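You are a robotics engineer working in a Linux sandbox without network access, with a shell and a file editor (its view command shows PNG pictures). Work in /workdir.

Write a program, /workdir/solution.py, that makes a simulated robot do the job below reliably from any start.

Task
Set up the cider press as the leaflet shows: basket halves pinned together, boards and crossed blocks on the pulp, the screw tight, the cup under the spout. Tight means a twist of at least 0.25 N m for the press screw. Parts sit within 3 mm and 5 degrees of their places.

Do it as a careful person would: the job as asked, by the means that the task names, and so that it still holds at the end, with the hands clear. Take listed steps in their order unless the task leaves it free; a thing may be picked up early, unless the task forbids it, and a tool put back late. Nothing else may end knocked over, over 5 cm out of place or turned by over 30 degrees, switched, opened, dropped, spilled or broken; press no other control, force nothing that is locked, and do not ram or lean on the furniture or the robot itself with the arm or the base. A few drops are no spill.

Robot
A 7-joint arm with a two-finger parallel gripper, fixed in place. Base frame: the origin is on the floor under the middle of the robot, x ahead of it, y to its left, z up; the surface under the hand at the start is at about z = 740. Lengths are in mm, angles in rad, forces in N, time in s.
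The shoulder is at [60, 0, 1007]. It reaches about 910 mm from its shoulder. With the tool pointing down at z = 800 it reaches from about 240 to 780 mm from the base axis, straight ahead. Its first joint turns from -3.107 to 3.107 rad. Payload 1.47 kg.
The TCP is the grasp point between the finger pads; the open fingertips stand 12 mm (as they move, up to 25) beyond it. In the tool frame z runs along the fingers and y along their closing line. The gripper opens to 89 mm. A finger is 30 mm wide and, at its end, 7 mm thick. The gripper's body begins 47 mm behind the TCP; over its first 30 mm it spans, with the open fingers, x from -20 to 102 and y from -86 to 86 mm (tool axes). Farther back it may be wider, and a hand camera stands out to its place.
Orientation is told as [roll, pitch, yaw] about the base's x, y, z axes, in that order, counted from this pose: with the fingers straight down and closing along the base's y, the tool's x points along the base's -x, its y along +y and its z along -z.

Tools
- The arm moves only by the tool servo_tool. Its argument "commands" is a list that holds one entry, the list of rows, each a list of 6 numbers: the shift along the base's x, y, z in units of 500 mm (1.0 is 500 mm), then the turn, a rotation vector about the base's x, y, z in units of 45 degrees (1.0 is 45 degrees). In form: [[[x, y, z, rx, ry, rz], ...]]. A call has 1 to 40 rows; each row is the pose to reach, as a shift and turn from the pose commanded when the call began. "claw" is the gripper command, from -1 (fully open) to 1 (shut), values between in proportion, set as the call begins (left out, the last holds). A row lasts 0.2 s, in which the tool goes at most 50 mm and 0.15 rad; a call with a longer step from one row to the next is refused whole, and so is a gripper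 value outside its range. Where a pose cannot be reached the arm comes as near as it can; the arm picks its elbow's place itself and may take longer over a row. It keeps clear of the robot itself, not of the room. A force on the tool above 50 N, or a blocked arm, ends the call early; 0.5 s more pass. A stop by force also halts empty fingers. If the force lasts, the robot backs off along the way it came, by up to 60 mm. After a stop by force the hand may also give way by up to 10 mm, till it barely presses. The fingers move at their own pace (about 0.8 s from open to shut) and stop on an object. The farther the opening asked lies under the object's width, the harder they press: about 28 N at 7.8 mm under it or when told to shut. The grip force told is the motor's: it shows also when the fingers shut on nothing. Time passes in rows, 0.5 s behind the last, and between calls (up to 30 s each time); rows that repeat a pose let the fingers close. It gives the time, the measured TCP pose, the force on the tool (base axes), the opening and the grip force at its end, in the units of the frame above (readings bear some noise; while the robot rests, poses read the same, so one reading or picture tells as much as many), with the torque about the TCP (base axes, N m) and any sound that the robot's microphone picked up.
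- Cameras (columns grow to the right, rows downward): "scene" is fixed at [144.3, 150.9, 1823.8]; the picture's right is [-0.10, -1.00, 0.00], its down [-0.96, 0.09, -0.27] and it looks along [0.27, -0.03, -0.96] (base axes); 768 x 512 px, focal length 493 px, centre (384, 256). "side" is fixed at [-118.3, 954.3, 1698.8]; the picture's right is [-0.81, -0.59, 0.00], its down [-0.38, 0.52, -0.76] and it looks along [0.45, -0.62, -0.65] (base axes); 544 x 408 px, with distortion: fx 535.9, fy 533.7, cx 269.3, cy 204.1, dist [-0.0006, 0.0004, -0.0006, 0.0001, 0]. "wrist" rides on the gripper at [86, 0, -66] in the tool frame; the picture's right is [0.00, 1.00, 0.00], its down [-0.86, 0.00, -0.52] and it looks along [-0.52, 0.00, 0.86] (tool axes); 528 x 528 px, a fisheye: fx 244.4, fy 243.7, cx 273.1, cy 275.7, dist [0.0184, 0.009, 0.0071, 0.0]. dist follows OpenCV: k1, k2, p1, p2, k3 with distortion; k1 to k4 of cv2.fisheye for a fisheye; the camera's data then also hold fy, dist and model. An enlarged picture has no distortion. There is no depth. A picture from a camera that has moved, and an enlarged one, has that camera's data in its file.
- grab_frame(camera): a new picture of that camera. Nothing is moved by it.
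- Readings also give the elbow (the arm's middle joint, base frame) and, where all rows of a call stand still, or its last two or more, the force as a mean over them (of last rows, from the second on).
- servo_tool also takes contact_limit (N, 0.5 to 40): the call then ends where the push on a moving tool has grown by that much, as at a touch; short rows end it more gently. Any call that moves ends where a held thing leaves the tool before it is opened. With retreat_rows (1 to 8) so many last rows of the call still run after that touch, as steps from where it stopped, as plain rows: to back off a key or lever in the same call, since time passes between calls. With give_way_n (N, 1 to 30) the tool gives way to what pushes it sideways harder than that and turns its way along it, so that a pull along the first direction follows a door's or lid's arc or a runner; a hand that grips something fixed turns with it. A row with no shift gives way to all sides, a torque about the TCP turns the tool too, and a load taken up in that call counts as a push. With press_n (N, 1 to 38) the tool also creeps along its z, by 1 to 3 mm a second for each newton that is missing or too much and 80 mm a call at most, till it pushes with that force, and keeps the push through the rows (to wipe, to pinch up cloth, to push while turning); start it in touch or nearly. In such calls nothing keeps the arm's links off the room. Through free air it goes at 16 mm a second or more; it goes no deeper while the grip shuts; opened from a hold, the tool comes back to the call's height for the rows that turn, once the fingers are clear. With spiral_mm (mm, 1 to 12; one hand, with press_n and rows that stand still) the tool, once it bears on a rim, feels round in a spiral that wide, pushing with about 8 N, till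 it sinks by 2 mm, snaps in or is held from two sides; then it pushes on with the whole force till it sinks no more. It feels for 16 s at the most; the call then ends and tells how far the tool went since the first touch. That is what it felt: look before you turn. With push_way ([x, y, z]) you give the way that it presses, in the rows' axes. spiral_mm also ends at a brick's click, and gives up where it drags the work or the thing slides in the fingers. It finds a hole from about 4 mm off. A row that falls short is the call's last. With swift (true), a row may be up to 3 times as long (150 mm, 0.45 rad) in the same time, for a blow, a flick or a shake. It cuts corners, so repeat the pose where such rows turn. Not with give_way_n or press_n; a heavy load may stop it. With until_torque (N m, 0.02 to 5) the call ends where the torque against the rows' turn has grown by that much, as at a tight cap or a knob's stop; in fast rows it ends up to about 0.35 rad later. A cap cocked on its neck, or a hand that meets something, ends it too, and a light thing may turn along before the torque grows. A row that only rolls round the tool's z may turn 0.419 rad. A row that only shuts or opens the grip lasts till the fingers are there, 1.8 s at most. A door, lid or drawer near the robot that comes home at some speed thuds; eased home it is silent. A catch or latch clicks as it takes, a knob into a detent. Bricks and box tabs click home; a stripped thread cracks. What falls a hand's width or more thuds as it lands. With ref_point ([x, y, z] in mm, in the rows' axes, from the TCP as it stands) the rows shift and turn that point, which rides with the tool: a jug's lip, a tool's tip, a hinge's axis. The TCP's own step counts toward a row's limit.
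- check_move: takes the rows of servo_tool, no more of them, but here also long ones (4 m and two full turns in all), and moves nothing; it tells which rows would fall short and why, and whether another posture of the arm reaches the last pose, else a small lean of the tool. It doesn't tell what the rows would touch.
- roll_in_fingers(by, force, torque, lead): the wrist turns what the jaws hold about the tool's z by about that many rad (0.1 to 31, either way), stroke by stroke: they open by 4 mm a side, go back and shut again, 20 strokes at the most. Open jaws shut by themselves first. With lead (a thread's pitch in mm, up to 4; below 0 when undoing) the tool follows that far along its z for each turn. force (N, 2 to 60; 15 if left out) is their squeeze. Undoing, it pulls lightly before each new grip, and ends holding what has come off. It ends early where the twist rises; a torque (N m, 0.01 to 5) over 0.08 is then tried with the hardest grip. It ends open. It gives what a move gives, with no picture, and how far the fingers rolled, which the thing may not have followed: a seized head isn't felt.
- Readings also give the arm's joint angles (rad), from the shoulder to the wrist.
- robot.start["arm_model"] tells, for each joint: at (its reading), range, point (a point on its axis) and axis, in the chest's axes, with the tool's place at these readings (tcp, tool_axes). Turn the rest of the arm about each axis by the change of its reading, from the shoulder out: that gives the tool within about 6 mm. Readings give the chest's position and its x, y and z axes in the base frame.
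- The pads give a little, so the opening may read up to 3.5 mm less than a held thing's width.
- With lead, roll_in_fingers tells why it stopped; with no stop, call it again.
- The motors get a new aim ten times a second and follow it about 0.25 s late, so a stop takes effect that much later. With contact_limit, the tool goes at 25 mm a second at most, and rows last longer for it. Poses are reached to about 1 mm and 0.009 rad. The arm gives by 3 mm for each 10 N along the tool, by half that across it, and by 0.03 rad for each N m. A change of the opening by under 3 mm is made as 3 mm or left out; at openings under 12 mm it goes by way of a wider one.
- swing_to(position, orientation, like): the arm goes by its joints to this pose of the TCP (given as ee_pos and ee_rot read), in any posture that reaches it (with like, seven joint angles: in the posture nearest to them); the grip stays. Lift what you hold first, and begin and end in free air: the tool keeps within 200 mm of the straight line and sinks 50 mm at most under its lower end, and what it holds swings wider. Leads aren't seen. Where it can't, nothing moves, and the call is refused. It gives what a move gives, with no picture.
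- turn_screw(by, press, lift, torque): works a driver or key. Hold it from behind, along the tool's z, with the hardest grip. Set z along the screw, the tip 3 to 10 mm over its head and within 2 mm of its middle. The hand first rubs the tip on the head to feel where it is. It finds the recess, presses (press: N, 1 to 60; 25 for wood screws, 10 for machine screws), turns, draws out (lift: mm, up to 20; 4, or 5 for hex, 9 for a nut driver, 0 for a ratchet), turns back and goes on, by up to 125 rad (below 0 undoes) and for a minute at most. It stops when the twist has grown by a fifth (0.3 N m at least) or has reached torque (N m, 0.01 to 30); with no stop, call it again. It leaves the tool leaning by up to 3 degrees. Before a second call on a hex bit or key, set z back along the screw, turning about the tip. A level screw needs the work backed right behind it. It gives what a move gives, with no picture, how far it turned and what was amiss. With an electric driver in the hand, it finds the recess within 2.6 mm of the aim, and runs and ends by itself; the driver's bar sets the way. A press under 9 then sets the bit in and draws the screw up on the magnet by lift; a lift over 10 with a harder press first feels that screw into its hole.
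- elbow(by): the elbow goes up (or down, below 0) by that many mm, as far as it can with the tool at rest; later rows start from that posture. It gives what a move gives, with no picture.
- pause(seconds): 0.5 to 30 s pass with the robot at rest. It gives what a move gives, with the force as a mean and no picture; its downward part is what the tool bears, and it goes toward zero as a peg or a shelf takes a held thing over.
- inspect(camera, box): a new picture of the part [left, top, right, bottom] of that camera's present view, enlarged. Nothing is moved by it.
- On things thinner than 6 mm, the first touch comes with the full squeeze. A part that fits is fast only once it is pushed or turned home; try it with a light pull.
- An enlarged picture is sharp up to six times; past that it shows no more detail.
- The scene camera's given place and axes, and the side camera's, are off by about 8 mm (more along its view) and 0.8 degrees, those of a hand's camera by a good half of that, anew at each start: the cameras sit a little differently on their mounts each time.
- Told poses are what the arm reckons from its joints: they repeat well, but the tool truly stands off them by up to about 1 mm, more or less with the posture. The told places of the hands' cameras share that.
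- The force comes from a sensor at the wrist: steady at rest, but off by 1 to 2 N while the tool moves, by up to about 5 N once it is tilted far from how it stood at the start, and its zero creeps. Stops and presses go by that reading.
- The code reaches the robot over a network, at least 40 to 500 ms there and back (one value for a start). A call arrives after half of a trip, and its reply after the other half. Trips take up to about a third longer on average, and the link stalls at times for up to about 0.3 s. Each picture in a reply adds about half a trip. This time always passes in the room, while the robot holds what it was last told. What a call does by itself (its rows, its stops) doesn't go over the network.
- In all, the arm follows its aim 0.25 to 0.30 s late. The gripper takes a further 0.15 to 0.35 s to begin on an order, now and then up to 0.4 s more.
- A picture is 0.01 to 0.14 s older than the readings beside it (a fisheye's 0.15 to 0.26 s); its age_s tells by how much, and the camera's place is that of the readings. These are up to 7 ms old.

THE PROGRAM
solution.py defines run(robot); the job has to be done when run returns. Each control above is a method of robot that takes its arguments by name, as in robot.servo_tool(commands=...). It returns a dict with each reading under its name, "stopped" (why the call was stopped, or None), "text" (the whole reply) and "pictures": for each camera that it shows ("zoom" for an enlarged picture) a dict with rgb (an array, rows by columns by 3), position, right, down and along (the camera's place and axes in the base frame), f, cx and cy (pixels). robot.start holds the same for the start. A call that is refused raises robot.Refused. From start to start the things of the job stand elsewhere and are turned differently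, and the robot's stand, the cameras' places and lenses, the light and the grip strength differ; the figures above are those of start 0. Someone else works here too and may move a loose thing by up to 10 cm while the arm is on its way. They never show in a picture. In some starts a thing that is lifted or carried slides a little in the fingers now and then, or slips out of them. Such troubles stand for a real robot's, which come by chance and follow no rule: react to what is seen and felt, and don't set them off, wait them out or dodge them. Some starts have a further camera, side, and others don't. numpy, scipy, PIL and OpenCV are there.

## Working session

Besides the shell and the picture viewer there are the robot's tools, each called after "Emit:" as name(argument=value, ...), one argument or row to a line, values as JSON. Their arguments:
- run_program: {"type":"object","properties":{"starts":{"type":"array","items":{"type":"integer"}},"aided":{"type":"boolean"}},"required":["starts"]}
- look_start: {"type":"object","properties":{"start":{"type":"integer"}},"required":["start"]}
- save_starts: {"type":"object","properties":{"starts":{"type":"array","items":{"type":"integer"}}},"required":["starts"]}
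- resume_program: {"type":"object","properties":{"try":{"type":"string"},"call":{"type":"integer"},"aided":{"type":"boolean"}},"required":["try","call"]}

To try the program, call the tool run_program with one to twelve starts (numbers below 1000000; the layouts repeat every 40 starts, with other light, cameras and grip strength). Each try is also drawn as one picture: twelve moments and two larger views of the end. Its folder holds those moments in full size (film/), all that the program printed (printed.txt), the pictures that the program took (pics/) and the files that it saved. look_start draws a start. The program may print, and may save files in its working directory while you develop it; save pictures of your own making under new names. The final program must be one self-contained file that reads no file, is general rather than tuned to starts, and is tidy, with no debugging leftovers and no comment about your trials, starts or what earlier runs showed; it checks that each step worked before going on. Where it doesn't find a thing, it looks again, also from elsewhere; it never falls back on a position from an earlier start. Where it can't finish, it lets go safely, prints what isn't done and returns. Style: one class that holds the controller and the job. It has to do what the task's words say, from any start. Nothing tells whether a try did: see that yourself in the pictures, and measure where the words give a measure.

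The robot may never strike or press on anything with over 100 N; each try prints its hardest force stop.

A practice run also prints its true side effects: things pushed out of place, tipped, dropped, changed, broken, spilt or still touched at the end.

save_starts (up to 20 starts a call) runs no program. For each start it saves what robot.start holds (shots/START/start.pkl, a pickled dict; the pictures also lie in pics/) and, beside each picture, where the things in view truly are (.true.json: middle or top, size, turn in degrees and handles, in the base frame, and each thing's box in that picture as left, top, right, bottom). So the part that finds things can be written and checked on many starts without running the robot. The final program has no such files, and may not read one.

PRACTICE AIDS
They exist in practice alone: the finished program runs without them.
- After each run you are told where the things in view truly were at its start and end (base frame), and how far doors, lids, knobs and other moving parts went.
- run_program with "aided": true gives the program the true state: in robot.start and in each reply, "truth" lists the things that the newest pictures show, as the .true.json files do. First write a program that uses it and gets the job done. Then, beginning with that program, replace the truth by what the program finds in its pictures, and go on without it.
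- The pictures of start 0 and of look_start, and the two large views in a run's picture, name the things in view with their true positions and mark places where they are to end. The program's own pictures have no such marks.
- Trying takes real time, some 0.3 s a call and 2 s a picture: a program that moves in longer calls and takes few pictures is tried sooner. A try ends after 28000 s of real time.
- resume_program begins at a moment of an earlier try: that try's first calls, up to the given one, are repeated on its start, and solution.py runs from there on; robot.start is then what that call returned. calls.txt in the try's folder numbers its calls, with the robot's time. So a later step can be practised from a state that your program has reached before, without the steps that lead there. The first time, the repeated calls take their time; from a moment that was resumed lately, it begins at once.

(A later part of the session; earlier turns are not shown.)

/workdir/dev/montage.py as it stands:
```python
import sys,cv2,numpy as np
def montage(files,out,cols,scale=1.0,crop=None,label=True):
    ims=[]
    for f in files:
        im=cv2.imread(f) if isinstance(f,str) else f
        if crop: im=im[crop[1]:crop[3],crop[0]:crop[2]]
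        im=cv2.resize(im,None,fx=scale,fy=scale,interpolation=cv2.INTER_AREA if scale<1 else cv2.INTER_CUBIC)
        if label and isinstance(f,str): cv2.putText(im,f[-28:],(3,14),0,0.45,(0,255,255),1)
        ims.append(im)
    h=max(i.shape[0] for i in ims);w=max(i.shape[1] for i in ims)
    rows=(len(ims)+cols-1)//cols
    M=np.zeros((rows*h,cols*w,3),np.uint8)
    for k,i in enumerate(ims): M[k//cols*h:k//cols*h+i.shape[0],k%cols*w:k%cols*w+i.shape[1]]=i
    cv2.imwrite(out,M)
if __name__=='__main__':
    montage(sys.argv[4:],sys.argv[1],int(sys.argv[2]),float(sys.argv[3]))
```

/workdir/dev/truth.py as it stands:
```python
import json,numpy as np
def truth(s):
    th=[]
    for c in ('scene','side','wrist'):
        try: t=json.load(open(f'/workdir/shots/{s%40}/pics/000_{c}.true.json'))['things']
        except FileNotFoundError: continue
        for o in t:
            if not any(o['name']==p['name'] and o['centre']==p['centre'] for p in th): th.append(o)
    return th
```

```bash
cd /workdir; sed -n 421,800p src/5_job.py | grep -v '#D$'
```

```text
            if among(spot.thing, things):
                spot.thing = None

    def spots(self, kind=None):
        return [spot for name, spots in self.steps for spot in spots if kind in (None, name)]

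    def placed(self):
        return [spot.thing for spot in self.spots() if spot.thing]

    def loose(self, kind=None):
        """The things that are neither at a place on the press nor in the hand."""
        return [t for t in self.things if kind in (None, t.kind) and not among(t, [self.held, *self.placed()])]

    def spot_missing(self, view, point):
        """Looks in the view just taken for the missing things; each has to pass in the enlarged tiles."""
        for kind in self.missing():
            rough = [self.refit(kind, pose, [view], 7) for pose in self.candidates(kind, view, point)]
            for guess in sorted(rough, key=lambda guess: -guess.quality * (0.4 + 0.6 * guess.alone)):
                thing = Record(kind=kind, pose=guess.pose, eye=view.pose[:3, 3])
                if kind not in self.missing() or guess.quality < 0.25 or not self.in_sight(thing, view):
                    continue
                found = self.refit(kind, guess.pose, self.close_ups(view, thing), 5)
                if self.vacant(kind, found.pose):
                    self.accept(kind, found, 0.62, thing.eye)

    def accept(self, kind, found, least, eye=None):
        """Takes note of a thing that was seen from the eye, or keeps it as a hunch. What was seen through it was not real."""
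        thing = Record(kind=kind, pose=found.pose, eye=eye, doubt=least - (found.edges if kind == "pin" else found.quality))
        if thing.doubt < 0:
            solids = obstacle(SHAPES[kind], thing.pose).solids
            self.things = [t for t in self.things
                           if t.eye is None or hidden(apply(t.pose, INSIDES[t.kind]), t.eye, solids).mean() < 0.35]
            self.things.append(thing)
        elif thing.doubt < min(0.17, least - 0.45):
            self.hunches.append(thing)

    def look_again(self):
        """Looks from closer by at the doubtful sightings of what is still missing."""
        fresh = sorted((t for t in self.hunches if t.eye is not None), key=lambda thing: thing.doubt)
        self.hunches = [t for t in self.hunches if t.eye is None]
        for thing in fresh:
            if thing.kind in self.missing() and self.vacant(thing.kind, thing.pose):
                self.travel(self.vantage(apply(thing.pose, MIDDLES[thing.kind]), pi, 0.15, 300))
                found = self.refit(thing.kind, thing.pose, [self.look(thing)], 6, rise=0.5)
                found.pose = settled(thing.kind, found.pose)
                self.accept(thing.kind, found, 0.6)

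    def follow_hunches(self):
        """Takes the best of the doubtful sightings for what is still missing after a search."""
        self.look_again()
        hunches, self.hunches = self.hunches, []
        for thing in sorted(hunches, key=lambda thing: thing.doubt):
            if thing.kind in self.missing() and self.vacant(thing.kind, thing.pose):
                self.things.append(thing)
        for thing in self.things:
            thing.eye = None

    def search(self, point, yaw):
        """Looks down at that part of the bench for things that have gone and for missing ones that stand upright."""
        self.travel(self.vantage(point, yaw, 0, 450))
        view = self.picture()
        self.check_loose(view, point, 330)
        self.spot_missing(view, point)
        return view

    def lookouts(self):
        """Points on the bench to look down at, each with the turn of the hand to do it in."""
        middle, left = self.stand.pose[:3, 3], np.cross(Z, self.ahead)
        return [(middle + x * self.ahead + y * left, yaw) for x, y, yaw in (
            (-70, 200, -pi / 2), (-70, -200, pi / 2), (-200, 0, pi / 2), (-150, 330, -pi / 2), (-150, -330, pi / 2),
            (80, 250, pi), (80, -250, pi), (-100, 150, pi / 2), (-100, -150, -pi / 2))]

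    def remember(self, name, view):
        """Keeps a view, to tell later what has changed."""
        self.earlier[name] = Record(tool=view.told @ inv(CAMERA_MOUNT), edges=edge_map(view),
                                    poses=[thing.pose for thing in self.things])

    def identify(self, kind, views, point):
        """The best fit for a thing of that kind that lies in any way on something at the point."""
        form, others, starts = SHAPES[kind], self.solids(shift(*point)), []
        bare = shape(form.edges, form.solids, form.shafts, form.skin[form.skin[:, 3] != NOT_WOOD], form.corners)
        for up in directions(kind):
            rest = shift(z=point[2] - BENCH_Z) @ resting(kind, up)
            starts += [pose @ rest for pose in sightings(moved(rest, bare), views[0], point, 45, cell=3, count=2)]
        fits = [fit(form, pose, views, others, ANYHOW, 9) for pose in starts]
        for count, reach in ((12, 9), (6, 6), (6, 3), (0, 0)):
            fits.sort(key=lambda found: (0.25 - found.quality) * np.sqrt(found.count))
            starts = [found.pose for found in fits[:count]]
            starts += [pose @ change for pose in starts[:2] for change in LOOKALIKES.get(kind, [])]
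            fits += [fit(form, pose, views, others, ANYHOW, reach) for pose in starts]
        return next((found for found in fits if found.count > 60 * len(views) and self.vacant(kind, found.pose)), None)

    def examine(self, points):
        """Looks from several sides for missing things that may lie anyhow, on something at one of the points."""
        middle, views = max(points, key=lambda point: point[2]) + 15 * Z, []
        around = np.vstack([point + list(product((-85, 85), (-85, 85), (0, 40))) for point in points])
        for yaw, slant in ((pi / 2, 0), (1.0, 0.6), (-1.0, 0.6), (pi, 0.6), (2.1, 0.5), (-2.1, 0.5)):
            tool = self.vantage(middle, yaw, slant, 320)
            blocked = hidden(middle[None], (tool @ CAMERA_MOUNT)[:3, 3], self.solids(shift(*middle)))[0]
            if not views or len(views) < 4 and not blocked:
                self.travel(tool)
                views.append(self.look_at(around))
        for kind, point in product(self.missing(), points):
            if kind in self.missing() and (found := self.identify(kind, views, point)):
                found.pose = settled(kind, found.pose)
                self.accept(kind, found, 0.7 if kind == "block" else 0.56)

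    def perches(self, ground, eye):
        """The points on the line from a point of the bench to the eye at which a thing could lie."""
        line = [ground + (eye - ground) * (BENCH_Z + z - ground[2]) / (eye - ground)[2] for z in (6, 30, 88, 165, 192, 215)]
        solids = self.solids(shift(*ground))
        return [point for point in line if point is line[0] or solids and depth_outside(point[None], solids)[0] < 25]

    def on_bench(self, ground):
        """Whether that point belongs to the part of the bench that the arm can work on."""
        return 200 < norm((ground - self.base)[:2]) < 900 and ground @ self.ahead > self.front

    def seek_change(self, earlier, seen):
        """Goes back to where an earlier view was taken, and examines what is new there and not among the seen points."""
        self.travel(earlier.tool)
        view = self.picture()
        self.check_loose(view, view.pose[:3, 3], 330)
        self.spot_missing(view, np.r_[view.pose[:2, 3], BENCH_Z])
        shifted = [t for t in self.things if min(displacement(t, pose) for pose in [np.eye(4), *earlier.poses]) > 2]
        self.look_again()
        for ground in [*filter(self.on_bench, novelties(view, earlier.edges, [extent(thing) for thing in shifted]))][:4]:
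            if self.missing() and all(norm(ground - point) > 40 for point in seen):
                seen.append(ground)
                self.examine(self.perches(ground, view.pose[:3, 3]))

    def find_missing(self, near):
        """Looks for the missing things: near that point, where something has changed, and over the whole bench."""
        if near is not None and self.missing():
            ground = np.r_[near[:2], BENCH_Z]
            self.search(ground, np.copysign(pi / 2, (self.stand.pose[:3, 3] - near) @ np.cross(Z, self.ahead)))
            self.look_again()
            if self.missing():
                self.examine(self.perches(ground, ground + Z))
        seen = []
        for earlier in self.earlier.values():
            if self.missing():
                self.seek_change(earlier, seen)
        for lookout in self.lookouts():
            if self.missing():
                self.search(*lookout)
        self.follow_hunches()

    def survey(self):
        """Finds the stand, the camera's true place, the furniture and all parts."""
        if not self.find_stand([view_of(p) for name, p in self.robot.start["pictures"].items() if name != "side"]):
            for bearing in (0.0, 0.8, -0.5, 1.4):
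                self.travel(self.vantage(apply(turn(bearing * Z), [500, 0, BENCH_Z]), pi / 2, 0, 480))
                if self.find_stand([self.picture()]):
                    break
            else:
                raise Setback("the press stand was not found")
        for _ in range(3):
            self.travel(self.vantage(self.stand.pose[:3, 3], pi / 2, 0, 470))
            wide = self.picture()
            self.find_stand([wide])
            self.find_furniture(wide)
            close = [self.look(self.stand)]
            for yaw, slant, distance in ((1.0, 0.6, 300), (pi, 0.6, 300), (-1.0, 0.6, 300), (-pi / 2, 0, 330)):
                self.travel(self.vantage(apply(self.stand.pose, [0, 0, 100]), yaw, slant, distance))
                close.append(self.look(self.stand))
            if self.calibrate(close):
                break
        wide.pose = wide.told @ self.correction
        self.find_furniture(wide)
        self.remember("press", wide)
        for number, lookout in enumerate(self.lookouts()):
            if number < 2 or self.missing():
                self.remember(number, self.search(*lookout))
            if number:
                self.look_again()
        self.follow_hunches()
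        self.mark_work_area()
        self.plan_ahead()

    def mark_work_area(self):
        """The part of the bench that the press's things span, and the border beyond which other things lie."""
        points = np.vstack([apply(t.pose, SHAPES[t.kind].edges[::5, :3]) for t in [self.stand, *self.things]
                            if t.kind != "screw"])
        self.work_area = solid(points[:, :2], 0, 2000).solids[0]
        left = np.cross(Z, self.ahead)
        self.border = np.r_[left, -10 - (points @ left).max()]
        self.front = (points @ self.ahead).min() - 100

    def fit_stand(self, view):
        found = fit(SHAPES["stand"], self.stand.pose, [view], self.solids(self.stand.pose, [self.stand]), reach=5)
        return found

    def check_stand(self, view):
        """Where the view shows the stand, which has to be where it was thought to be."""
        found = self.fit_stand(view)
        if found.count > 120 and (found.quality < 0.4 or displacement(self.stand, found.pose) > 5):
            raise Setback("the press is not where it was")
        return found.pose

    def follow_stand(self, wide):
        """Finds the stand again where it has been pushed, and moves what is on it along."""
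        found = self.fit_stand(wide)
        if found.quality < 0.4 or displacement(self.stand, found.pose) > 4 or not self.placed():
            starts = sightings(SHAPES["stand"], wide, self.stand.pose[:3, 3], 150, cell=4, count=2)
            found = self.best_fit(SHAPES["stand"], [self.stand.pose, *starts], [wide], reach=8)
            found = fit(SHAPES["stand"], found.pose, [self.look(Record(kind="stand", pose=found.pose))])
            if found.quality > 0.35 and displacement(self.stand, found.pose) > 3 * bool(self.placed()):
                change = found.pose @ inv(self.stand.pose)
                for thing in [self.stand, *self.placed()]:
                    thing.pose = change @ thing.pose

    def review(self):
        """Looks down on the press, and measures against the stand where each part on it lies."""
        self.set_opening(88)
        self.travel(self.vantage(self.stand.pose[:3, 3] - 20 * self.ahead, pi, 0, 450))
        wide = self.picture()
        self.follow_stand(wide)
        view = self.look(self.stand, *self.placed())
        view.pose = self.stand.pose @ inv(self.check_stand(view)) @ view.pose
        for step, (kind, spots) in enumerate(self.steps):
            for thing in [spot.thing for spot in spots if spot.thing]:
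                found = self.refit(kind, thing.pose, [view], 4, [thing])
                if found.quality > 0.45 and found.count > 40:
                    thing.pose = found.pose
                elif found.count > 40 and step >= self.begun() and kind != "screw":
                    self.forget([thing])
                    raise Setback(f"the {kind} is not in its place")
        if not self.missing():
            self.remember("press", wide)

    def track(self, thing, view, reach=6.0, rise=0.02):
        """Fits a resting thing anew. Tells how far it lies from where it was thought to be."""
        found = self.refit(thing.kind, thing.pose, [view], reach, [thing], rise)
        if found.quality < 0.4:
            self.forget([thing])
            raise Setback(f"the {thing.kind} is not where it was")
        change, thing.pose = displacement(thing, found.pose), found.pose
        return change

    def track_held(self):
        """Follows the held thing where it has slid down between the pads or swung about their middle."""
        thing = self.held
        view = self.look(thing)
        thing.pose, closing = self.tool @ thing.in_hand, self.tool[:3, 1]
        across = unit(np.cross(closing, Z))
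        frame = pose_of(np.c_[across, closing, np.cross(across, closing)], apply(self.tool, [0, 0, fingertip(self.gap) - 7]))
        play = IN_FINGERS * {"basket half": [1, 1, 1, 3, 1, 2], "pin": [1, 1, 1, 1, 3, 1]}.get(thing.kind, 1)
        found = fit(SHAPES[thing.kind], thing.pose, [view], (), play, 6, frame)
        if found.quality > 0.35 and displacement(thing, found.pose) > 1:
            thing.pose, thing.in_hand = found.pose, inv(self.tool) @ found.pose

    # ------------------------------------------------------------ taking and placing

    def grip_costs(self, grips, paths, gaps, obstacles, limit):
        """What each grip costs on its path of tool poses: inf out of reach or without room.

        Room is checked in the order of the cost so far, and only up to the limit's number of good grips.
        """
        joints, strain = self.inverse(np.reshape(paths, (-1, 4, 4)))
        joints, strain = joints.reshape(len(paths), -1, 7), strain.reshape(len(paths), -1).max(axis=1) + grips
        body = np.array(paths) @ HAND_BODY.T
        beyond, height = self.border @ body, body[..., 2, :] - BENCH_Z
        strain += 4 * ((beyond > 0) & (height < np.minimum(25 + 0.7 * beyond, 80))).any(axis=(1, 2))
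        costs = np.full(len(paths), np.inf)
        for k in np.argsort(strain)[:np.isfinite(strain).sum()]:
            room = self.room(joints[k], gaps[k], obstacles).min(axis=0)
            if room.min() > 0.3:
                costs[k] = strain[k] + np.sum(2 * ramp(room, 3.5, 0) + 0.3 * ramp(room, 25, 5))
                if np.isfinite(costs).sum() >= limit:
                    break
        return costs

    def way_out(self, thing):
        """The offsets by which a thing is lifted."""
        local = apply(inv(self.stand.pose), thing.pose[:3, 3])
        if thing.kind == "cup" and upright(thing.pose) and norm(local - [135, 0, 16]) < 25:
            return min(self.ways_in("cup"), key=lambda ways: ways[0] @ self.ahead)[::-1]
        return np.array([Z * (60 if upright(thing.pose) and thing.kind in ("pin", "screw") else 35)])

    def ways_in(self, kind, spot=None):
        """The ways by which a thing can come to the spot, each as offsets from it."""
        ways = np.array([WAY_IN[kind]] + CUP_FROM_THE_SIDE * (kind == "cup"))
        ways = ways @ (self.stand.pose @ spot.pose if kind == "board" else self.stand.pose)[:3, :3].T
        for half in self.spots("basket half"):
            if kind == "board" and half.thing and half.pose[0, 0] * spot.pose[0, 0] > 0:
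                ways[:, :-1, :2] += (half.thing.pose - self.stand.pose)[:2, 3]  # past the rim, where that stands
        return ways

    def take_costs(self, thing, grips, obstacles, limit=np.inf):
        """What each grip costs for taking the thing; one that has failed before costs more."""
        tools = [thing.pose @ grip.tool for grip in grips]
        paths = [[tool, tool @ shift(z=-35), tool @ shift(z=-70), shift(*self.way_out(thing)[-1]) @ tool]
                 for tool in tools]
        costs = [grip.cost + flat_view(tool)
                 + sum(kind == thing.kind and norm(failed - grip.tool) < 3 for kind, failed in self.failed_grips)
                 for grip, tool in zip(grips, tools)]
        return self.grip_costs(costs, paths, [g.opening for g in grips], obstacles, limit)

    def best_put(self, thing, grips, costs, targets, ways, spot=None):
        """Of the grips at these costs and the target poses, the best pair for setting the thing down."""
        targets = np.array(targets)
        tools = targets @ np.array([grip.tool for grip in grips])[:, None]
        costs = costs[:, None] + 3 * np.arccos(np.clip(targets[:, 2, 2], -1, 1)) * (thing.kind != "screw")
        costs[(tools[..., 2, :3] @ HAND_OUTLINE.T).min(axis=2) + tools[..., 2, 3] < BENCH_Z] = np.inf
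        costs += flat_view(tools) * toppled(thing)
        if thing.kind == "basket half":  # let go while tipped, it has to swing upright between the fingers
            costs += 15 * np.abs(tools[..., 2, 1]) * ((targets[:, 2, 2] > 0.8) & (targets[:, 2, 2] < 0.999))
        if spot and thing.kind == "pin":  # from over the basket the camera does not see the eyes
            costs += 4 * (norm((tools @ CAMERA_MOUNT - self.stand.pose)[..., :2, 3], axis=-1) < 60)
        pairs = np.transpose(np.unravel_index(np.argsort(costs, axis=None), costs.shape))
        pairs = pairs[:np.isfinite(costs).sum()]
        if not len(pairs):
            return Record(cost=np.inf)
        hands = [[grips[k].opening, *np.rint(50 * tools[k, n].ravel())] for k, n in pairs]
        pairs = pairs[np.sort(np.unique(hands, axis=0, return_index=True)[1])[:2400]]
        paths = [[shift(*way) @ tools[k, n] for way in [0 * Z, 45 * Z, *ways[:2]]] for k, n in pairs]
        if spot and thing.kind == "pin":
            for path, (k, n) in zip(paths, pairs):
                path += [targets[n] @ shift(z=z) @ turn(-prong_side(grips[k]) * PIN_LEAN * X) @ grips[k].tool
                         for z in (25, 40)]
        totals = self.grip_costs(costs[tuple(pairs.T)], paths, [grips[k].opening - 3 for k, _ in pairs],
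                                 self.obstacles(thing), 25)
        k, n = pairs[np.argmin(totals)]
        return Record(cost=totals.min(), thing=thing, grip=grips[k], target=targets[n], ways=ways, spot=spot)

    def plans(self, thing, spots, obstacles=None):
        """For each spot on the press, the best way to bring the thing there in one grip."""
        grips = grips_of(thing)
        costs = self.take_costs(thing, grips, obstacles or self.obstacles())
        plans = []
        for spot in spots:
            targets = [self.stand.pose @ spot.pose @ spin for spin in spins(SYMMETRY[thing.kind])]
            options = (self.best_put(thing, grips, costs, targets, ways, spot) for ways in self.ways_in(thing.kind, spot))
            plans.append(next((plan for plan in options if np.isfinite(plan.cost)), Record(cost=np.inf)))
        return plans

    def place_for(self, thing, spot):
        """The pose at the spot that is the nearest for the thing."""
        target = self.stand.pose @ spot.pose
        if thing.kind in ROUND + ("screw",):
            return target @ turn(untwist(inv(target) @ thing.pose)[5] * Z)
        return min((target @ spin for spin in spins(SYMMETRY[thing.kind])), key=lambda pose: displacement(thing, pose))

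    def sits_at(self, thing, spot):
        """Whether the thing is at the spot, or only needs a nudge."""
        pose = self.place_for(thing, spot)
        return (displacement(thing, pose) < (5.5 if thing.kind == "pin" else 12) and apart(thing.pose, pose)[1] < 0.2
                and thing.pose[2, 2] > 0.997)

    def is_off(self, spot):
        """Whether the thing at the spot lies so far from its very place that it should be set right."""
        thing, pose = spot.thing, self.place_for(spot.thing, spot)
        if thing.kind == "pin":
            return norm((thing.pose - pose)[:3, 3]) > TOLERANCE or apart(thing.pose, pose)[1] > radians(3.2)
        return displacement(thing, pose) > TOLERANCE

    def nudge(self, spot):
        """A plan that lifts the thing at the spot a little and sets it right."""
        thing, grips = spot.thing, grips_of(spot.thing)
        costs = self.take_costs(thing, grips, self.obstacles())
        return self.best_put(thing, grips, costs, [self.place_for(thing, spot)], np.array([4 * Z]), spot)

    def built_up(self, kind):
        """The obstacles that the press will be when a thing of that kind has its turn."""
        last = max(k for k, step in enumerate(self.steps) if step[0] == kind)
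        return [obstacle(SHAPES[name], self.stand.pose @ spot.pose) for name, spots in self.steps[:last] for spot in spots]

    def stopover(self, thing):
        """A plan that sets the thing down on a free part of the bench, from where one grip gets it to a spot."""
        grips, others, rests = grips_of(thing), self.obstacles(thing), ways_to_rest(thing)
        costs = self.take_costs(thing, grips, self.obstacles())
```

```bash
cd /workdir; sed -n 801,1200p src/5_job.py | grep -v '#D$'
```

```text
        if np.isinf(costs.min()) and not toppled(thing):
            grips = grips_of(thing, anyhow=True)
            costs = self.take_costs(thing, grips, self.obstacles())
        points = apply(rests[0], SHAPES[thing.kind].edges[:, :3])
        middle = (points.min(axis=0) + points.max(axis=0)) / 2 * [1, 1, 0]
        later = others + self.built_up(thing.kind) + ([obstacle(SHAPES["stand"], self.nearer.pose)] if self.nearer else [])
        spots = [spot for spot in self.spots(thing.kind) if not spot.thing][-2:]
        grid = np.array([[x, y, BENCH_Z + 10] for x in range(-300, 800, 20) for y in range(-600, 900, 20)])
        grid = grid[depth_outside(grid, [self.work_area]) < -20]
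        space = depth_outside(grid, [s for body in later[1:] for s in body.solids]) - norm((points - middle)[:, :2], axis=1).max()
        merit = np.minimum(space, 60) - 0.2 * np.abs(norm((grid - self.base)[:, :2], axis=1) - 450)
        merit += 0.3 * np.minimum(norm(grid - self.stand.pose[:3, 3], axis=1), 300)
        merit[space < 6] = -np.inf
        for _ in range(4):
            if np.isinf(merit.max()) or np.isinf(costs.min()):
                break
            centre = grid[np.argmax(merit)]
            merit[norm(grid - centre, axis=1) < 70] = -np.inf
            options = []
            for spin in spins(8 if SYMMETRY[thing.kind] < 3 or thing.kind == "screw" or toppled(thing) else 1):
                site = shift(*centre[:2], BENCH_Z) @ spin @ shift(*-middle)
                there = Record(kind=thing.kind, pose=site @ rests[0])
                plan = self.best_put(thing, grips, costs, [site @ rest for rest in rests], [40 * Z, 12 * Z])
                if np.isfinite(plan.cost):
                    onward = self.plans(there, spots, later + [obstacle(SHAPES[thing.kind], there.pose)])
                    plan.onward = min(option.cost for option in onward)
                    plan.cost += plan.onward
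                    options.append(plan)
            best = min(options, key=lambda plan: plan.cost, default=Record(cost=np.inf))
            if np.isfinite(best.cost):
                return best
        return Record(cost=np.inf)

    def choose(self, kind, spots):
        """The next move toward filling the spots: of the best assignment, the harder half first.

        What has fallen on the press is cleared away first, and what has toppled is stood up; a pin needs no standing up.
        """
        loose = self.loose(kind)
        if len(loose) < len(spots):
            raise Setback(f"a {kind} was not found")
        loose = [t for t in loose if norm((t.pose - self.stand.pose)[:2, 3]) < 105] or loose
        for thing in loose:
            if toppled(thing) and kind != "pin" and np.isfinite((plan := self.stopover(thing)).cost):
                return plan
        table = [self.plans(thing, spots) for thing in loose]
        options = [[table[row][column] for column, row in enumerate(rows)]
                   for rows in permutations(range(len(loose)), len(spots))] or [[plan] for row in table for plan in row]
        best = min(options, key=lambda plans: sum(min(plan.cost, 20) for plan in plans))
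        direct = [plan for plan in best if np.isfinite(plan.cost)]
        if direct:
            plan = max(direct, key=lambda plan: plan.cost)
            detour = self.stopover(plan.thing) if kind == "basket half" and plan.grip.cost > 2.5 else Record(cost=np.inf)
            return detour if np.isfinite(detour.cost) and detour.onward < plan.cost - 1.5 else plan
        neighbours = [t for t in self.loose() if not among(t, loose) and t.kind != "rack" and
                      any(clearance(t, thing) < 45 for thing in loose)]
        for thing in loose + sorted(neighbours, key=lambda t: min(clearance(t, thing) for thing in loose)):
            if not (thing.kind == "pin" and upright(thing.pose)) and np.isfinite((plan := self.stopover(thing)).cost):
                return plan
        self.forget(loose)
        raise Setback(f"no grip was found for the {kind}")

    def walled_in(self, thing):
        """Whether the press, once built up, will leave no good grip on the thing."""
        obstacles = self.furniture + [obstacle(SHAPES[t.kind], t.pose) for t in (self.stand, thing)]
        return self.take_costs(thing, grips_of(thing), obstacles + self.built_up(thing.kind), 10).min() > 6

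    def plan_ahead(self):
        """Decides whether the stand has to come nearer, and which parts have to be moved before the work begins."""
        inward = (self.base - self.stand.pose[:3, 3]) * [1, 1, 0]
        self.in_the_way = [t for t in self.things if t.kind in dict(self.steps[2:]) and self.walled_in(t)]
        if norm(inward) > UPRIGHT_REACH:
            self.nearer = Record(kind="stand", pose=shift(*46 * unit(inward)) @ self.stand.pose)
            self.in_the_way += [t for t in self.things if t.kind not in ("rack", "pin") and clearance(t, self.nearer) < 14]

    def draw_stand_in(self):
        """Draws the stand a little nearer by the rim of its tray, so that an upright hand can reach the screw."""
        way, self.nearer = shift(*(self.nearer.pose - self.stand.pose)[:3, 3]), None
        toward = np.arctan2(*(way[:3, 3] @ self.stand.pose[:3, :3])[1::-1])
        grips = [self.stand.pose @ turn(a * Z) @ shift(100.3, 0, 91) @ turn(0.3 * Y) @ grip.tool
                 for a in toward + radians([0, -20, 20, -35, 35]) for grip in pinches(0 * Z, pi / 2, 4, -3, [0], plays=[10])]
        costs = self.grip_costs(np.arange(len(grips)) / 4, [[shift(z=40) @ grip, grip] for grip in grips],
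                                [16] * len(grips), self.obstacles(), len(grips))
        if np.isinf(costs.min()):
            return
        grip = grips[np.argmin(costs)]
        self.set_opening(16)
        self.travel(shift(z=40) @ grip)
        self.check_stand(self.picture())
        if self.line(grip, 8, contact_limit=6):
            self.set_opening(-1)
            self.line(way @ grip, 4, contact_limit=40)
            self.stand.pose = shift(*(self.tool - grip)[:2, 3]) @ self.stand.pose
            self.set_opening(16)
        self.line(shift(z=40) @ self.tool, 10)
        self.review()

    def take(self, plan):
        thing, grip = plan.thing, plan.grip
        nudging = plan.nudging = plan.spot and plan.spot.thing is thing
        self.set_opening(grip.opening)
        was = thing.pose

        def before_grip(back):
            return thing.pose @ inv(idle_turn(thing, was)) @ grip.tool @ shift(z=-back)

        if not nudging:
            self.travel(self.with_room(shift(z=max(0, BENCH_Z + 165 - before_grip(70)[2, 3])) @ before_grip(70), 0))
            if not self.check_loose(self.picture(), was[:3, 3], 220) or displacement(thing, was) > 8:
                raise Setback(f"something has been moved near the {thing.kind}")
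        self.travel(before_grip(70))
        for back in (35, 0):
            if self.track(thing, self.look(thing), 5) > 8:
                raise Setback(f"the {thing.kind} has been moved")
            if not self.line(before_grip(back), 8, contact_limit=6):
                raise Setback(f"the fingers met something on their way to the {thing.kind}")
        if nudging:
            self.track(thing, self.look(thing), 3)
            plan.target = thing.pose @ inv(was) @ plan.target
        self.set_opening(-1)
        if abs(self.gap - grip.width + 1.5) > 4.5:
            raise Setback(f"the fingers missed the {thing.kind}")
        self.track(thing, self.look(thing), 6, 1.0 if toppled(thing) else 0.02)
        plan.target = plan.target @ idle_turn(thing, was)
        ways = plan.ways if nudging else self.way_out(thing)
        thing.way_back = Record(thing=thing, grip=grip, target=thing.pose, ways=ways[::-1], spot=None)
        self.held, thing.grip_gap, thing.in_hand = thing, self.gap, inv(self.tool) @ thing.pose
        if nudging:
            plan.spot.thing = None
        if not self.carry([shift(*way) @ thing.pose for way in ways], 10, 15):
            raise Setback(f"the {thing.kind} did not come up")

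    def carry(self, poses, step, limit):
        """Takes the held thing through these poses, as far as it gets without a touch."""
        tools = [self.tool, *[pose @ inv(self.held.in_hand) for pose in poses]]
        return self.follow(paced(tools, step) + tools[-1:], contact_limit=limit)

    def lower(self, plan, attempt):
        """Brings the held thing in along its way and down onto its place."""
        aside = (self.stand.pose @ plan.spot.pose)[:3, :3] @ SEARCH[attempt] if plan.spot else 0
        poses = [shift(*way + aside) @ plan.target for way in [*plan.ways, -0.8 * Z]]
        second = min(1, len(plan.ways) - 1)
        self.carry(poses[second:second + 1], 8, 5)
        self.track_held()
        self.carry(poses[second:], 2, 3.5)

    def tip_in(self, plan, attempt):
        """Tips a basket half, so that its middle comes down well inside the lugs and its ends pass over the ribs.

        Then it is drawn out against the lugs, which centre it, and set upright.
        """
        def tipped(outward, height, lean):
            return plan.target @ shift(72 + outward, 0, height) @ turn(lean * Y) @ shift(-72)

        aside = shift(*1.5 * SEARCH[attempt])
        self.carry([shift(z=8) @ plan.thing.pose, tipped(0, 15, HALF_LEAN)], 5, 6)
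        if self.carry([pose @ aside for pose in (tipped(-3, 12, HALF_LEAN), tipped(-3, 1, HALF_LEAN))], 2, 6) \
                or (plan.thing.pose - tipped(0, 4, HALF_LEAN))[2, 3] < 0:
            self.carry([tipped(3, 1, HALF_LEAN) @ aside], 2, 5)
            self.carry([tipped(2.5, 1, 0) @ aside, tipped(0, 1, 0) @ aside, tipped(0, -0.8, 0) @ aside], 2, 5)

    def insert_pin(self, plan, attempt):
        """Leans the pin, so that the prong under the camera goes in first and draws its eye to the right distance.

        Once it is down, the pin is moved to its very place within the play of the eyes.
        """
        target, near, pin = plan.target, prong_side(plan.grip), plan.thing
        lifted = shift(z=max(0, 38 + (target - pin.pose)[2, 3])) @ pin.pose
        self.carry([lifted, target @ shift(*-26 * unit((plan.grip.tool @ CAMERA_MOUNT)[:2, 3]), 42)], 8, 5)
        self.track_held()
        view = self.look_at(apply(target, list(product((-22, 22), (-34, 34), (-31, 22)))))
        eyes = []
        for half in (spot.thing for spot in self.spots("basket half")):
            eye = min(EYES, key=lambda eye: norm(apply(half.pose, eye) - target[:3, 3]))
            found = fit(SHAPES[half.kind], half.pose, [view], self.solids(half.pose, [half]), AT_JOINT, 3,
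                        shift(*apply(half.pose, eye)))
            eyes.append(apply(inv(target) @ (found.pose if found.quality > 0.4 else half.pose), eye))
        back, front = sorted(eyes, key=lambda eye: eye[1])
        plan.target = target @ shift(*(back + front)[:2] / 2) @ turn(np.arctan2(*(front - back)[:2] * [-1, 1]) * Z)
        half_span = norm(front - back) / 2
        target = plan.target @ shift(*SEARCH[attempt] * 0.8)

        def prong(side, height, lean):
            return target @ shift(0, side * half_span, height) @ turn(-near * lean * X) @ shift(0, -side * 12, 24)

        if self.carry([prong(near, 12, PIN_LEAN), prong(near, 6, PIN_LEAN)], 8, 4) and \
                self.carry([prong(near, -2, PIN_LEAN), prong(-near, 24 * np.sin(PIN_LEAN) - 2, PIN_LEAN),
                            prong(-near, -2, 0), prong(-near, -5, 0)], 1.5, 4):
            self.carry([prong(-near, -25.5, 0) @ shift(y=near * np.clip(half_span - 12, -0.5, 0.5))], 3, 6)
        if (pin.pose - target)[2, 3] < 2:
            plan.target = self.place_for(pin, plan.spot)
            self.carry([shift(z=(pin.pose - plan.target)[2, 3] + 0.8) @ plan.target], 1, 6)

    def put(self, plan):
        """Sets the held thing down at its target, and lets go once it is down."""
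        thing, start = plan.thing, shift(*plan.ways[0]) @ plan.target
        if displacement(thing, start) > 20:
            self.travel(start @ inv(thing.in_hand))
            self.track_held()
            if plan.spot:
                self.check_stand(self.picture())
        if plan.spot:
            plan.spot.tries += 1
        inserting = thing.kind if plan.spot and not plan.nudging else None
        for attempt in range(len(SEARCH) if plan.spot else 2):
            if inserting == "pin":
                self.insert_pin(plan, attempt)
            elif inserting == "basket half" and attempt:
                self.tip_in(plan, attempt)
            else:
                self.lower(plan, attempt)
            self.track_held()
            short = (thing.pose - plan.target)[2, 3]
            if short < (4.5 if thing.kind == "screw" else 3) and displacement(thing, plan.target) < 12:
                break
        else:
            raise Setback(f"the {thing.kind} did not go down into its place")
        self.release(plan.grip.opening - 3)
        thing.pose = pose_of(plan.target[:3, :3], [*thing.pose[:2, 3], plan.target[2, 3]])
        if plan.spot:
            plan.spot.thing = thing
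        self.line(shift(z=45) @ self.tool if plan.spot else self.tool @ shift(z=-60), 10)

    def release(self, opening):
        self.held = None
        self.set_opening(opening)

    def carry_out(self, plan):
        self.moves += 1
        if self.moves > 60:
            raise Setback("the parts have been moved too often")
        self.failed_grips.append((plan.thing.kind, plan.grip.tool))
        self.take(plan)
        self.put(plan)
        self.failed_grips.pop()
        if plan.spot:
            self.review()
        else:
            self.track(plan.thing, self.look(plan.thing))

    def tip_height(self, screw):
        """Measures how high the tip of the screw stands on the press."""
        self.track_turned(screw, self.look(screw))
        return (screw.pose - self.stand.pose)[2, 3]

    def track_turned(self, screw, view):
        """Fits the screw on the axis of the press, whatever its height and its turn."""
        starts = [self.stand.pose @ shift(z=z) @ turn(k * pi / 12 * Z) for z in (149, 155, 162) for k in range(4)]
        found = self.best_fit(SHAPES["screw"], starts, [view], others=self.solids(screw.pose, [screw]),
                              play=np.array([0.5, 0.5, 5, 5e-5, 5e-5, 0.3]), reach=3)
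        if found.quality < 0.45:
            raise Setback("the screw does not stand in the nut")
        screw.pose = found.pose

    def tighten(self, screw):
        """Turns the screw down by its knob until it is tight."""
        axis = self.stand.pose[:3, 3]
        grip = shift(*axis + (106 + fingertip(54)) * Z) @ turn((self.bearing(axis) + pi) * Z) @ TOOL_DOWN
        above = self.within_reach(shift(z=195) @ grip)
        self.set_opening(74)
        self.travel(above)
        if not self.line(shift(z=self.tip_height(screw)) @ grip, 8, contact_limit=5):
            raise Setback("the fingers met something on their way to the knob")
        for _ in range(4):
            reply = self.note(self.robot.roll_in_fingers(by=31, force=20, torque=0.5, lead=3))
            self.opening = self.gap
            if reply["stopped"]:
                break
        self.set_opening(74)
        self.line(pose_of(grip[:3, :3], self.tool[:3, 3]), contact_limit=10)
        self.line(above, 10)
        self.tight = "torque" in str(reply["stopped"]) and self.tip_height(screw) < TIGHT_TIP + 4
        if not self.tight:
            raise Setback("the screw did not come tight")
        self.review()

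    def let_go(self):
        """Lowers the held thing until it touches, and opens the hand."""
        thing = self.held
        self.carry([shift(z=BENCH_Z - 2 - extent(thing)[:, 2].min()) @ thing.pose], 5, 4)
        self.release(self.gap + 10)
        self.forget([thing])

    def back_off(self):
        """Frees the hand after a setback: puts what it holds back where it was taken, and draws back."""
        if self.held:
            try:
                self.carry([shift(z=20) @ self.held.pose], 8, 10)
                self.put(self.held.way_back)
                return
            except Setback:
                if self.held:
                    self.let_go()
        self.set_opening(min(88, max(self.opening, self.gap + 8 * (self.opening < 0))))
        ways = [-self.tool[:3, 2], Z, unit(self.open_air + 430 * Z - self.tool[:3, 3])]
        tools = [shift(*35 * way) @ self.tool for way in ways]
        room = self.room(self.inverse(tools)[0], self.gap, self.furniture).min(axis=1)
        self.line(tools[np.argmax(np.minimum(room, 5))], 8, contact_limit=10)
        if self.blocked:
            self.swing(self.with_room(shift(z=130) @ self.tool, 25))

    def begun(self):
        """The number of the last step that has been begun."""
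        return max([k for k, (_, spots) in enumerate(self.steps) if any(spot.thing for spot in spots)], default=0)

    def next_step(self):
        """Does the next thing that the leaflet asks for. Tells whether there was any."""
        while self.in_the_way:
            thing = self.in_the_way.pop()
            if among(thing, self.things) and np.isfinite((plan := self.stopover(thing)).cost):
                self.carry_out(plan)
        if self.nearer:
            self.draw_stand_in()
        for step, (kind, spots) in enumerate(self.steps):
            if step >= self.begun() and not (kind == "screw" and spots[0].thing):
                things = self.loose(kind) + [spot.thing for spot in spots if spot.thing]
                for spot in spots:
                    spot.thing = next((thing for thing in things if self.sits_at(thing, spot)), None)
            for spot in spots:
                if (spot.thing and step >= self.begun() and kind != "screw" and spot.tries < 5 and self.is_off(spot)
                        and np.isfinite((plan := self.nudge(spot)).cost)):
                    self.carry_out(plan)
                    return True
            if free := [spot for spot in spots if not spot.thing]:
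                self.carry_out(self.choose(kind, free))
                return True
            if kind == "screw" and not self.tight:
                self.tighten(spots[0].thing)
                return True
        return False

    def recover(self, again):
        """Gets the hand free and finds out anew where everything is; after another setback, in another order."""
        self.back_off()
        if self.work_area is not None:
            self.set_opening(88)
            self.find_missing(None if again else self.last_seen)
            self.review()

    def undone(self):
        """What the leaflet still asks for."""
        names = [kind for kind, spots in self.steps for spot in spots if not spot.thing]
        return names + ["tightening the screw"] * (not self.tight)

    def run(self):
        setbacks, trouble = Counter(), None
        while setbacks[len(self.undone())] < 6:
            try:
                if trouble:
                    self.recover(setbacks[len(self.undone())] % 2 == 0)
                if self.work_area is None:
                    self.survey()
                while self.next_step():
                    pass
                print("The cider press is set up.")
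                return
            except (Setback, self.robot.Refused) as setback:
                trouble = setback
                setbacks[len(self.undone())] += 2 if "not found" in str(trouble) else 1
        self.give_up(trouble)

    def give_up(self, trouble):
        for step in (self.back_off, lambda: self.travel(self.vantage(self.open_air, pi, 0, 480))):
            try:
                step()
            except (Setback, self.robot.Refused):
                pass
        print(f"Stopped, because {trouble}. Not done: {', '.join(self.undone())}.")


def run(robot):
    CiderPress(robot).run()
```

```bash
cd /workdir; cat dev/lib.py | head -60; grep -n "CHECKPOINT" runs/032_start107/dbg.txt | tr '\n' ' '; awk '$1>=225 && $1<=262' runs/032_start107/dbg.txt | grep "grip\|SET" | cut -c1-170; grep -n "#D$" src/5_job.py | wc -l
```

```text
import sys,pickle,time,glob; sys.path.insert(0,'/workdir/dev')
for _f in sorted(glob.glob('/workdir/src/[1-5]_*.py'))+['/workdir/dev/hook.py']: exec(compile(open(_f).read(),_f,'exec'))
from truth import truth
from montage import montage
def dbg(*a):
    if VERBOSE: print(*[round(float(x), 2) if isinstance(x, (float, np.floating)) else x for x in a])
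VERBOSE=True
def checkpoint(job): pass
def cand(*a): pass
NAMES=_NAMES
def true_pose(o):
    k=NAMES.get(o['name']); c=o['centre']; y=radians(o['yaw'])
    off={'stand':(-90,30,84.5),'basket half':(90,38.5,55),'board':(90,31,13),'block':(0,0,10),'disc':(0,0,9),'pin':(0,0,2),'cup':(0,0,26),'rack':(0,0,20),'screw':(0,0,61.5)}[k]
    return k,shift(*c)@turn((y+radians(off[0]))*Z)@shift(-off[1],0,-off[2])
def add_hand(v,gap):
    tool=v.told@inv(CAMERA_MOUNT); h=hand_shape(round(gap)); v.hand=moved(tool,h).solids; v.hand_corners=[apply(tool,c) for c in h.boxes]
    return v
def rundir(n):
    a,_,b=str(n).partition('_'); return glob.glob(f'/workdir/runs/{int(a):03d}_'+(f'start{b}' if b else '*'))[0]
def load(n): return pickle.load(open(rundir(n)+'/views.pkl','rb'))
def mkview(d,corr=None):
    v=add_hand(view_of({**d['picture'],'rgb':cv2.imdecode(d['rgb'],1)},d['correction'] if corr is None else corr),d['gap']); v.call=d['call']; v.things=d['things']; return v
def draw(v,items,scale=1,rgb=None):
    im=np.clip(v.image**2-10,0,255).astype(np.uint8)[:,:,::-1]; im=cv2.resize(im,None,fx=scale,fy=scale,interpolation=cv2.INTER_CUBIC).copy()
    for form,pose,col,*oth in items:
        e=visible_edges(v,form,pose,oth[0] if oth else [])
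        for p in (project(v,apply(pose,e[:,:3]))+.5)*scale-.5: cv2.circle(im,(int(p[0]*16),int(p[1]*16)),8,col,-1,cv2.LINE_AA,4)
    if hasattr(v,'call'): cv2.putText(im,str(v.call),(3,16),0,0.6,(0,255,255),1)
    return im
def state(n,c=None):
    S=pickle.load(open(rundir(n)+'/states.pkl','rb')); job=CiderPress.__new__(CiderPress); job.__dict__.update(pickle.loads(S[c or max(S)])[0]); return job
MID=_MID
def posture(*a): pass
12: 32 CHECKPOINT 31: 62 CHECKPOINT 66:126 CHECKPOINT 82:150 CHECKPOINT 100:181 CHECKPOINT 119:211 CHECKPOINT 134:231 CHECKPOINT 148:255 CHECKPOINT 159:276 CHECKPOINT 174:300 CHECKPOINT 186:320 CHECKPOINT 223:405 CHECKPOINT 253:473 CHECKPOINT 279:509 CHECKPOINT 306:546 CHECKPOINT 231 grip board [30.0 -0.0 38.6 | 0.0 -0.0 90.0] 24 2.11 to [0.4 0.0 159.0 | 0.0 0.0 0.0] 
255 grip block [0.0 5.2 30.5 | -11.8 11.8 89.4] 32 3.43 to [200.0 720.0 740.0 | 0.0 0.0 180.0] 
32
```

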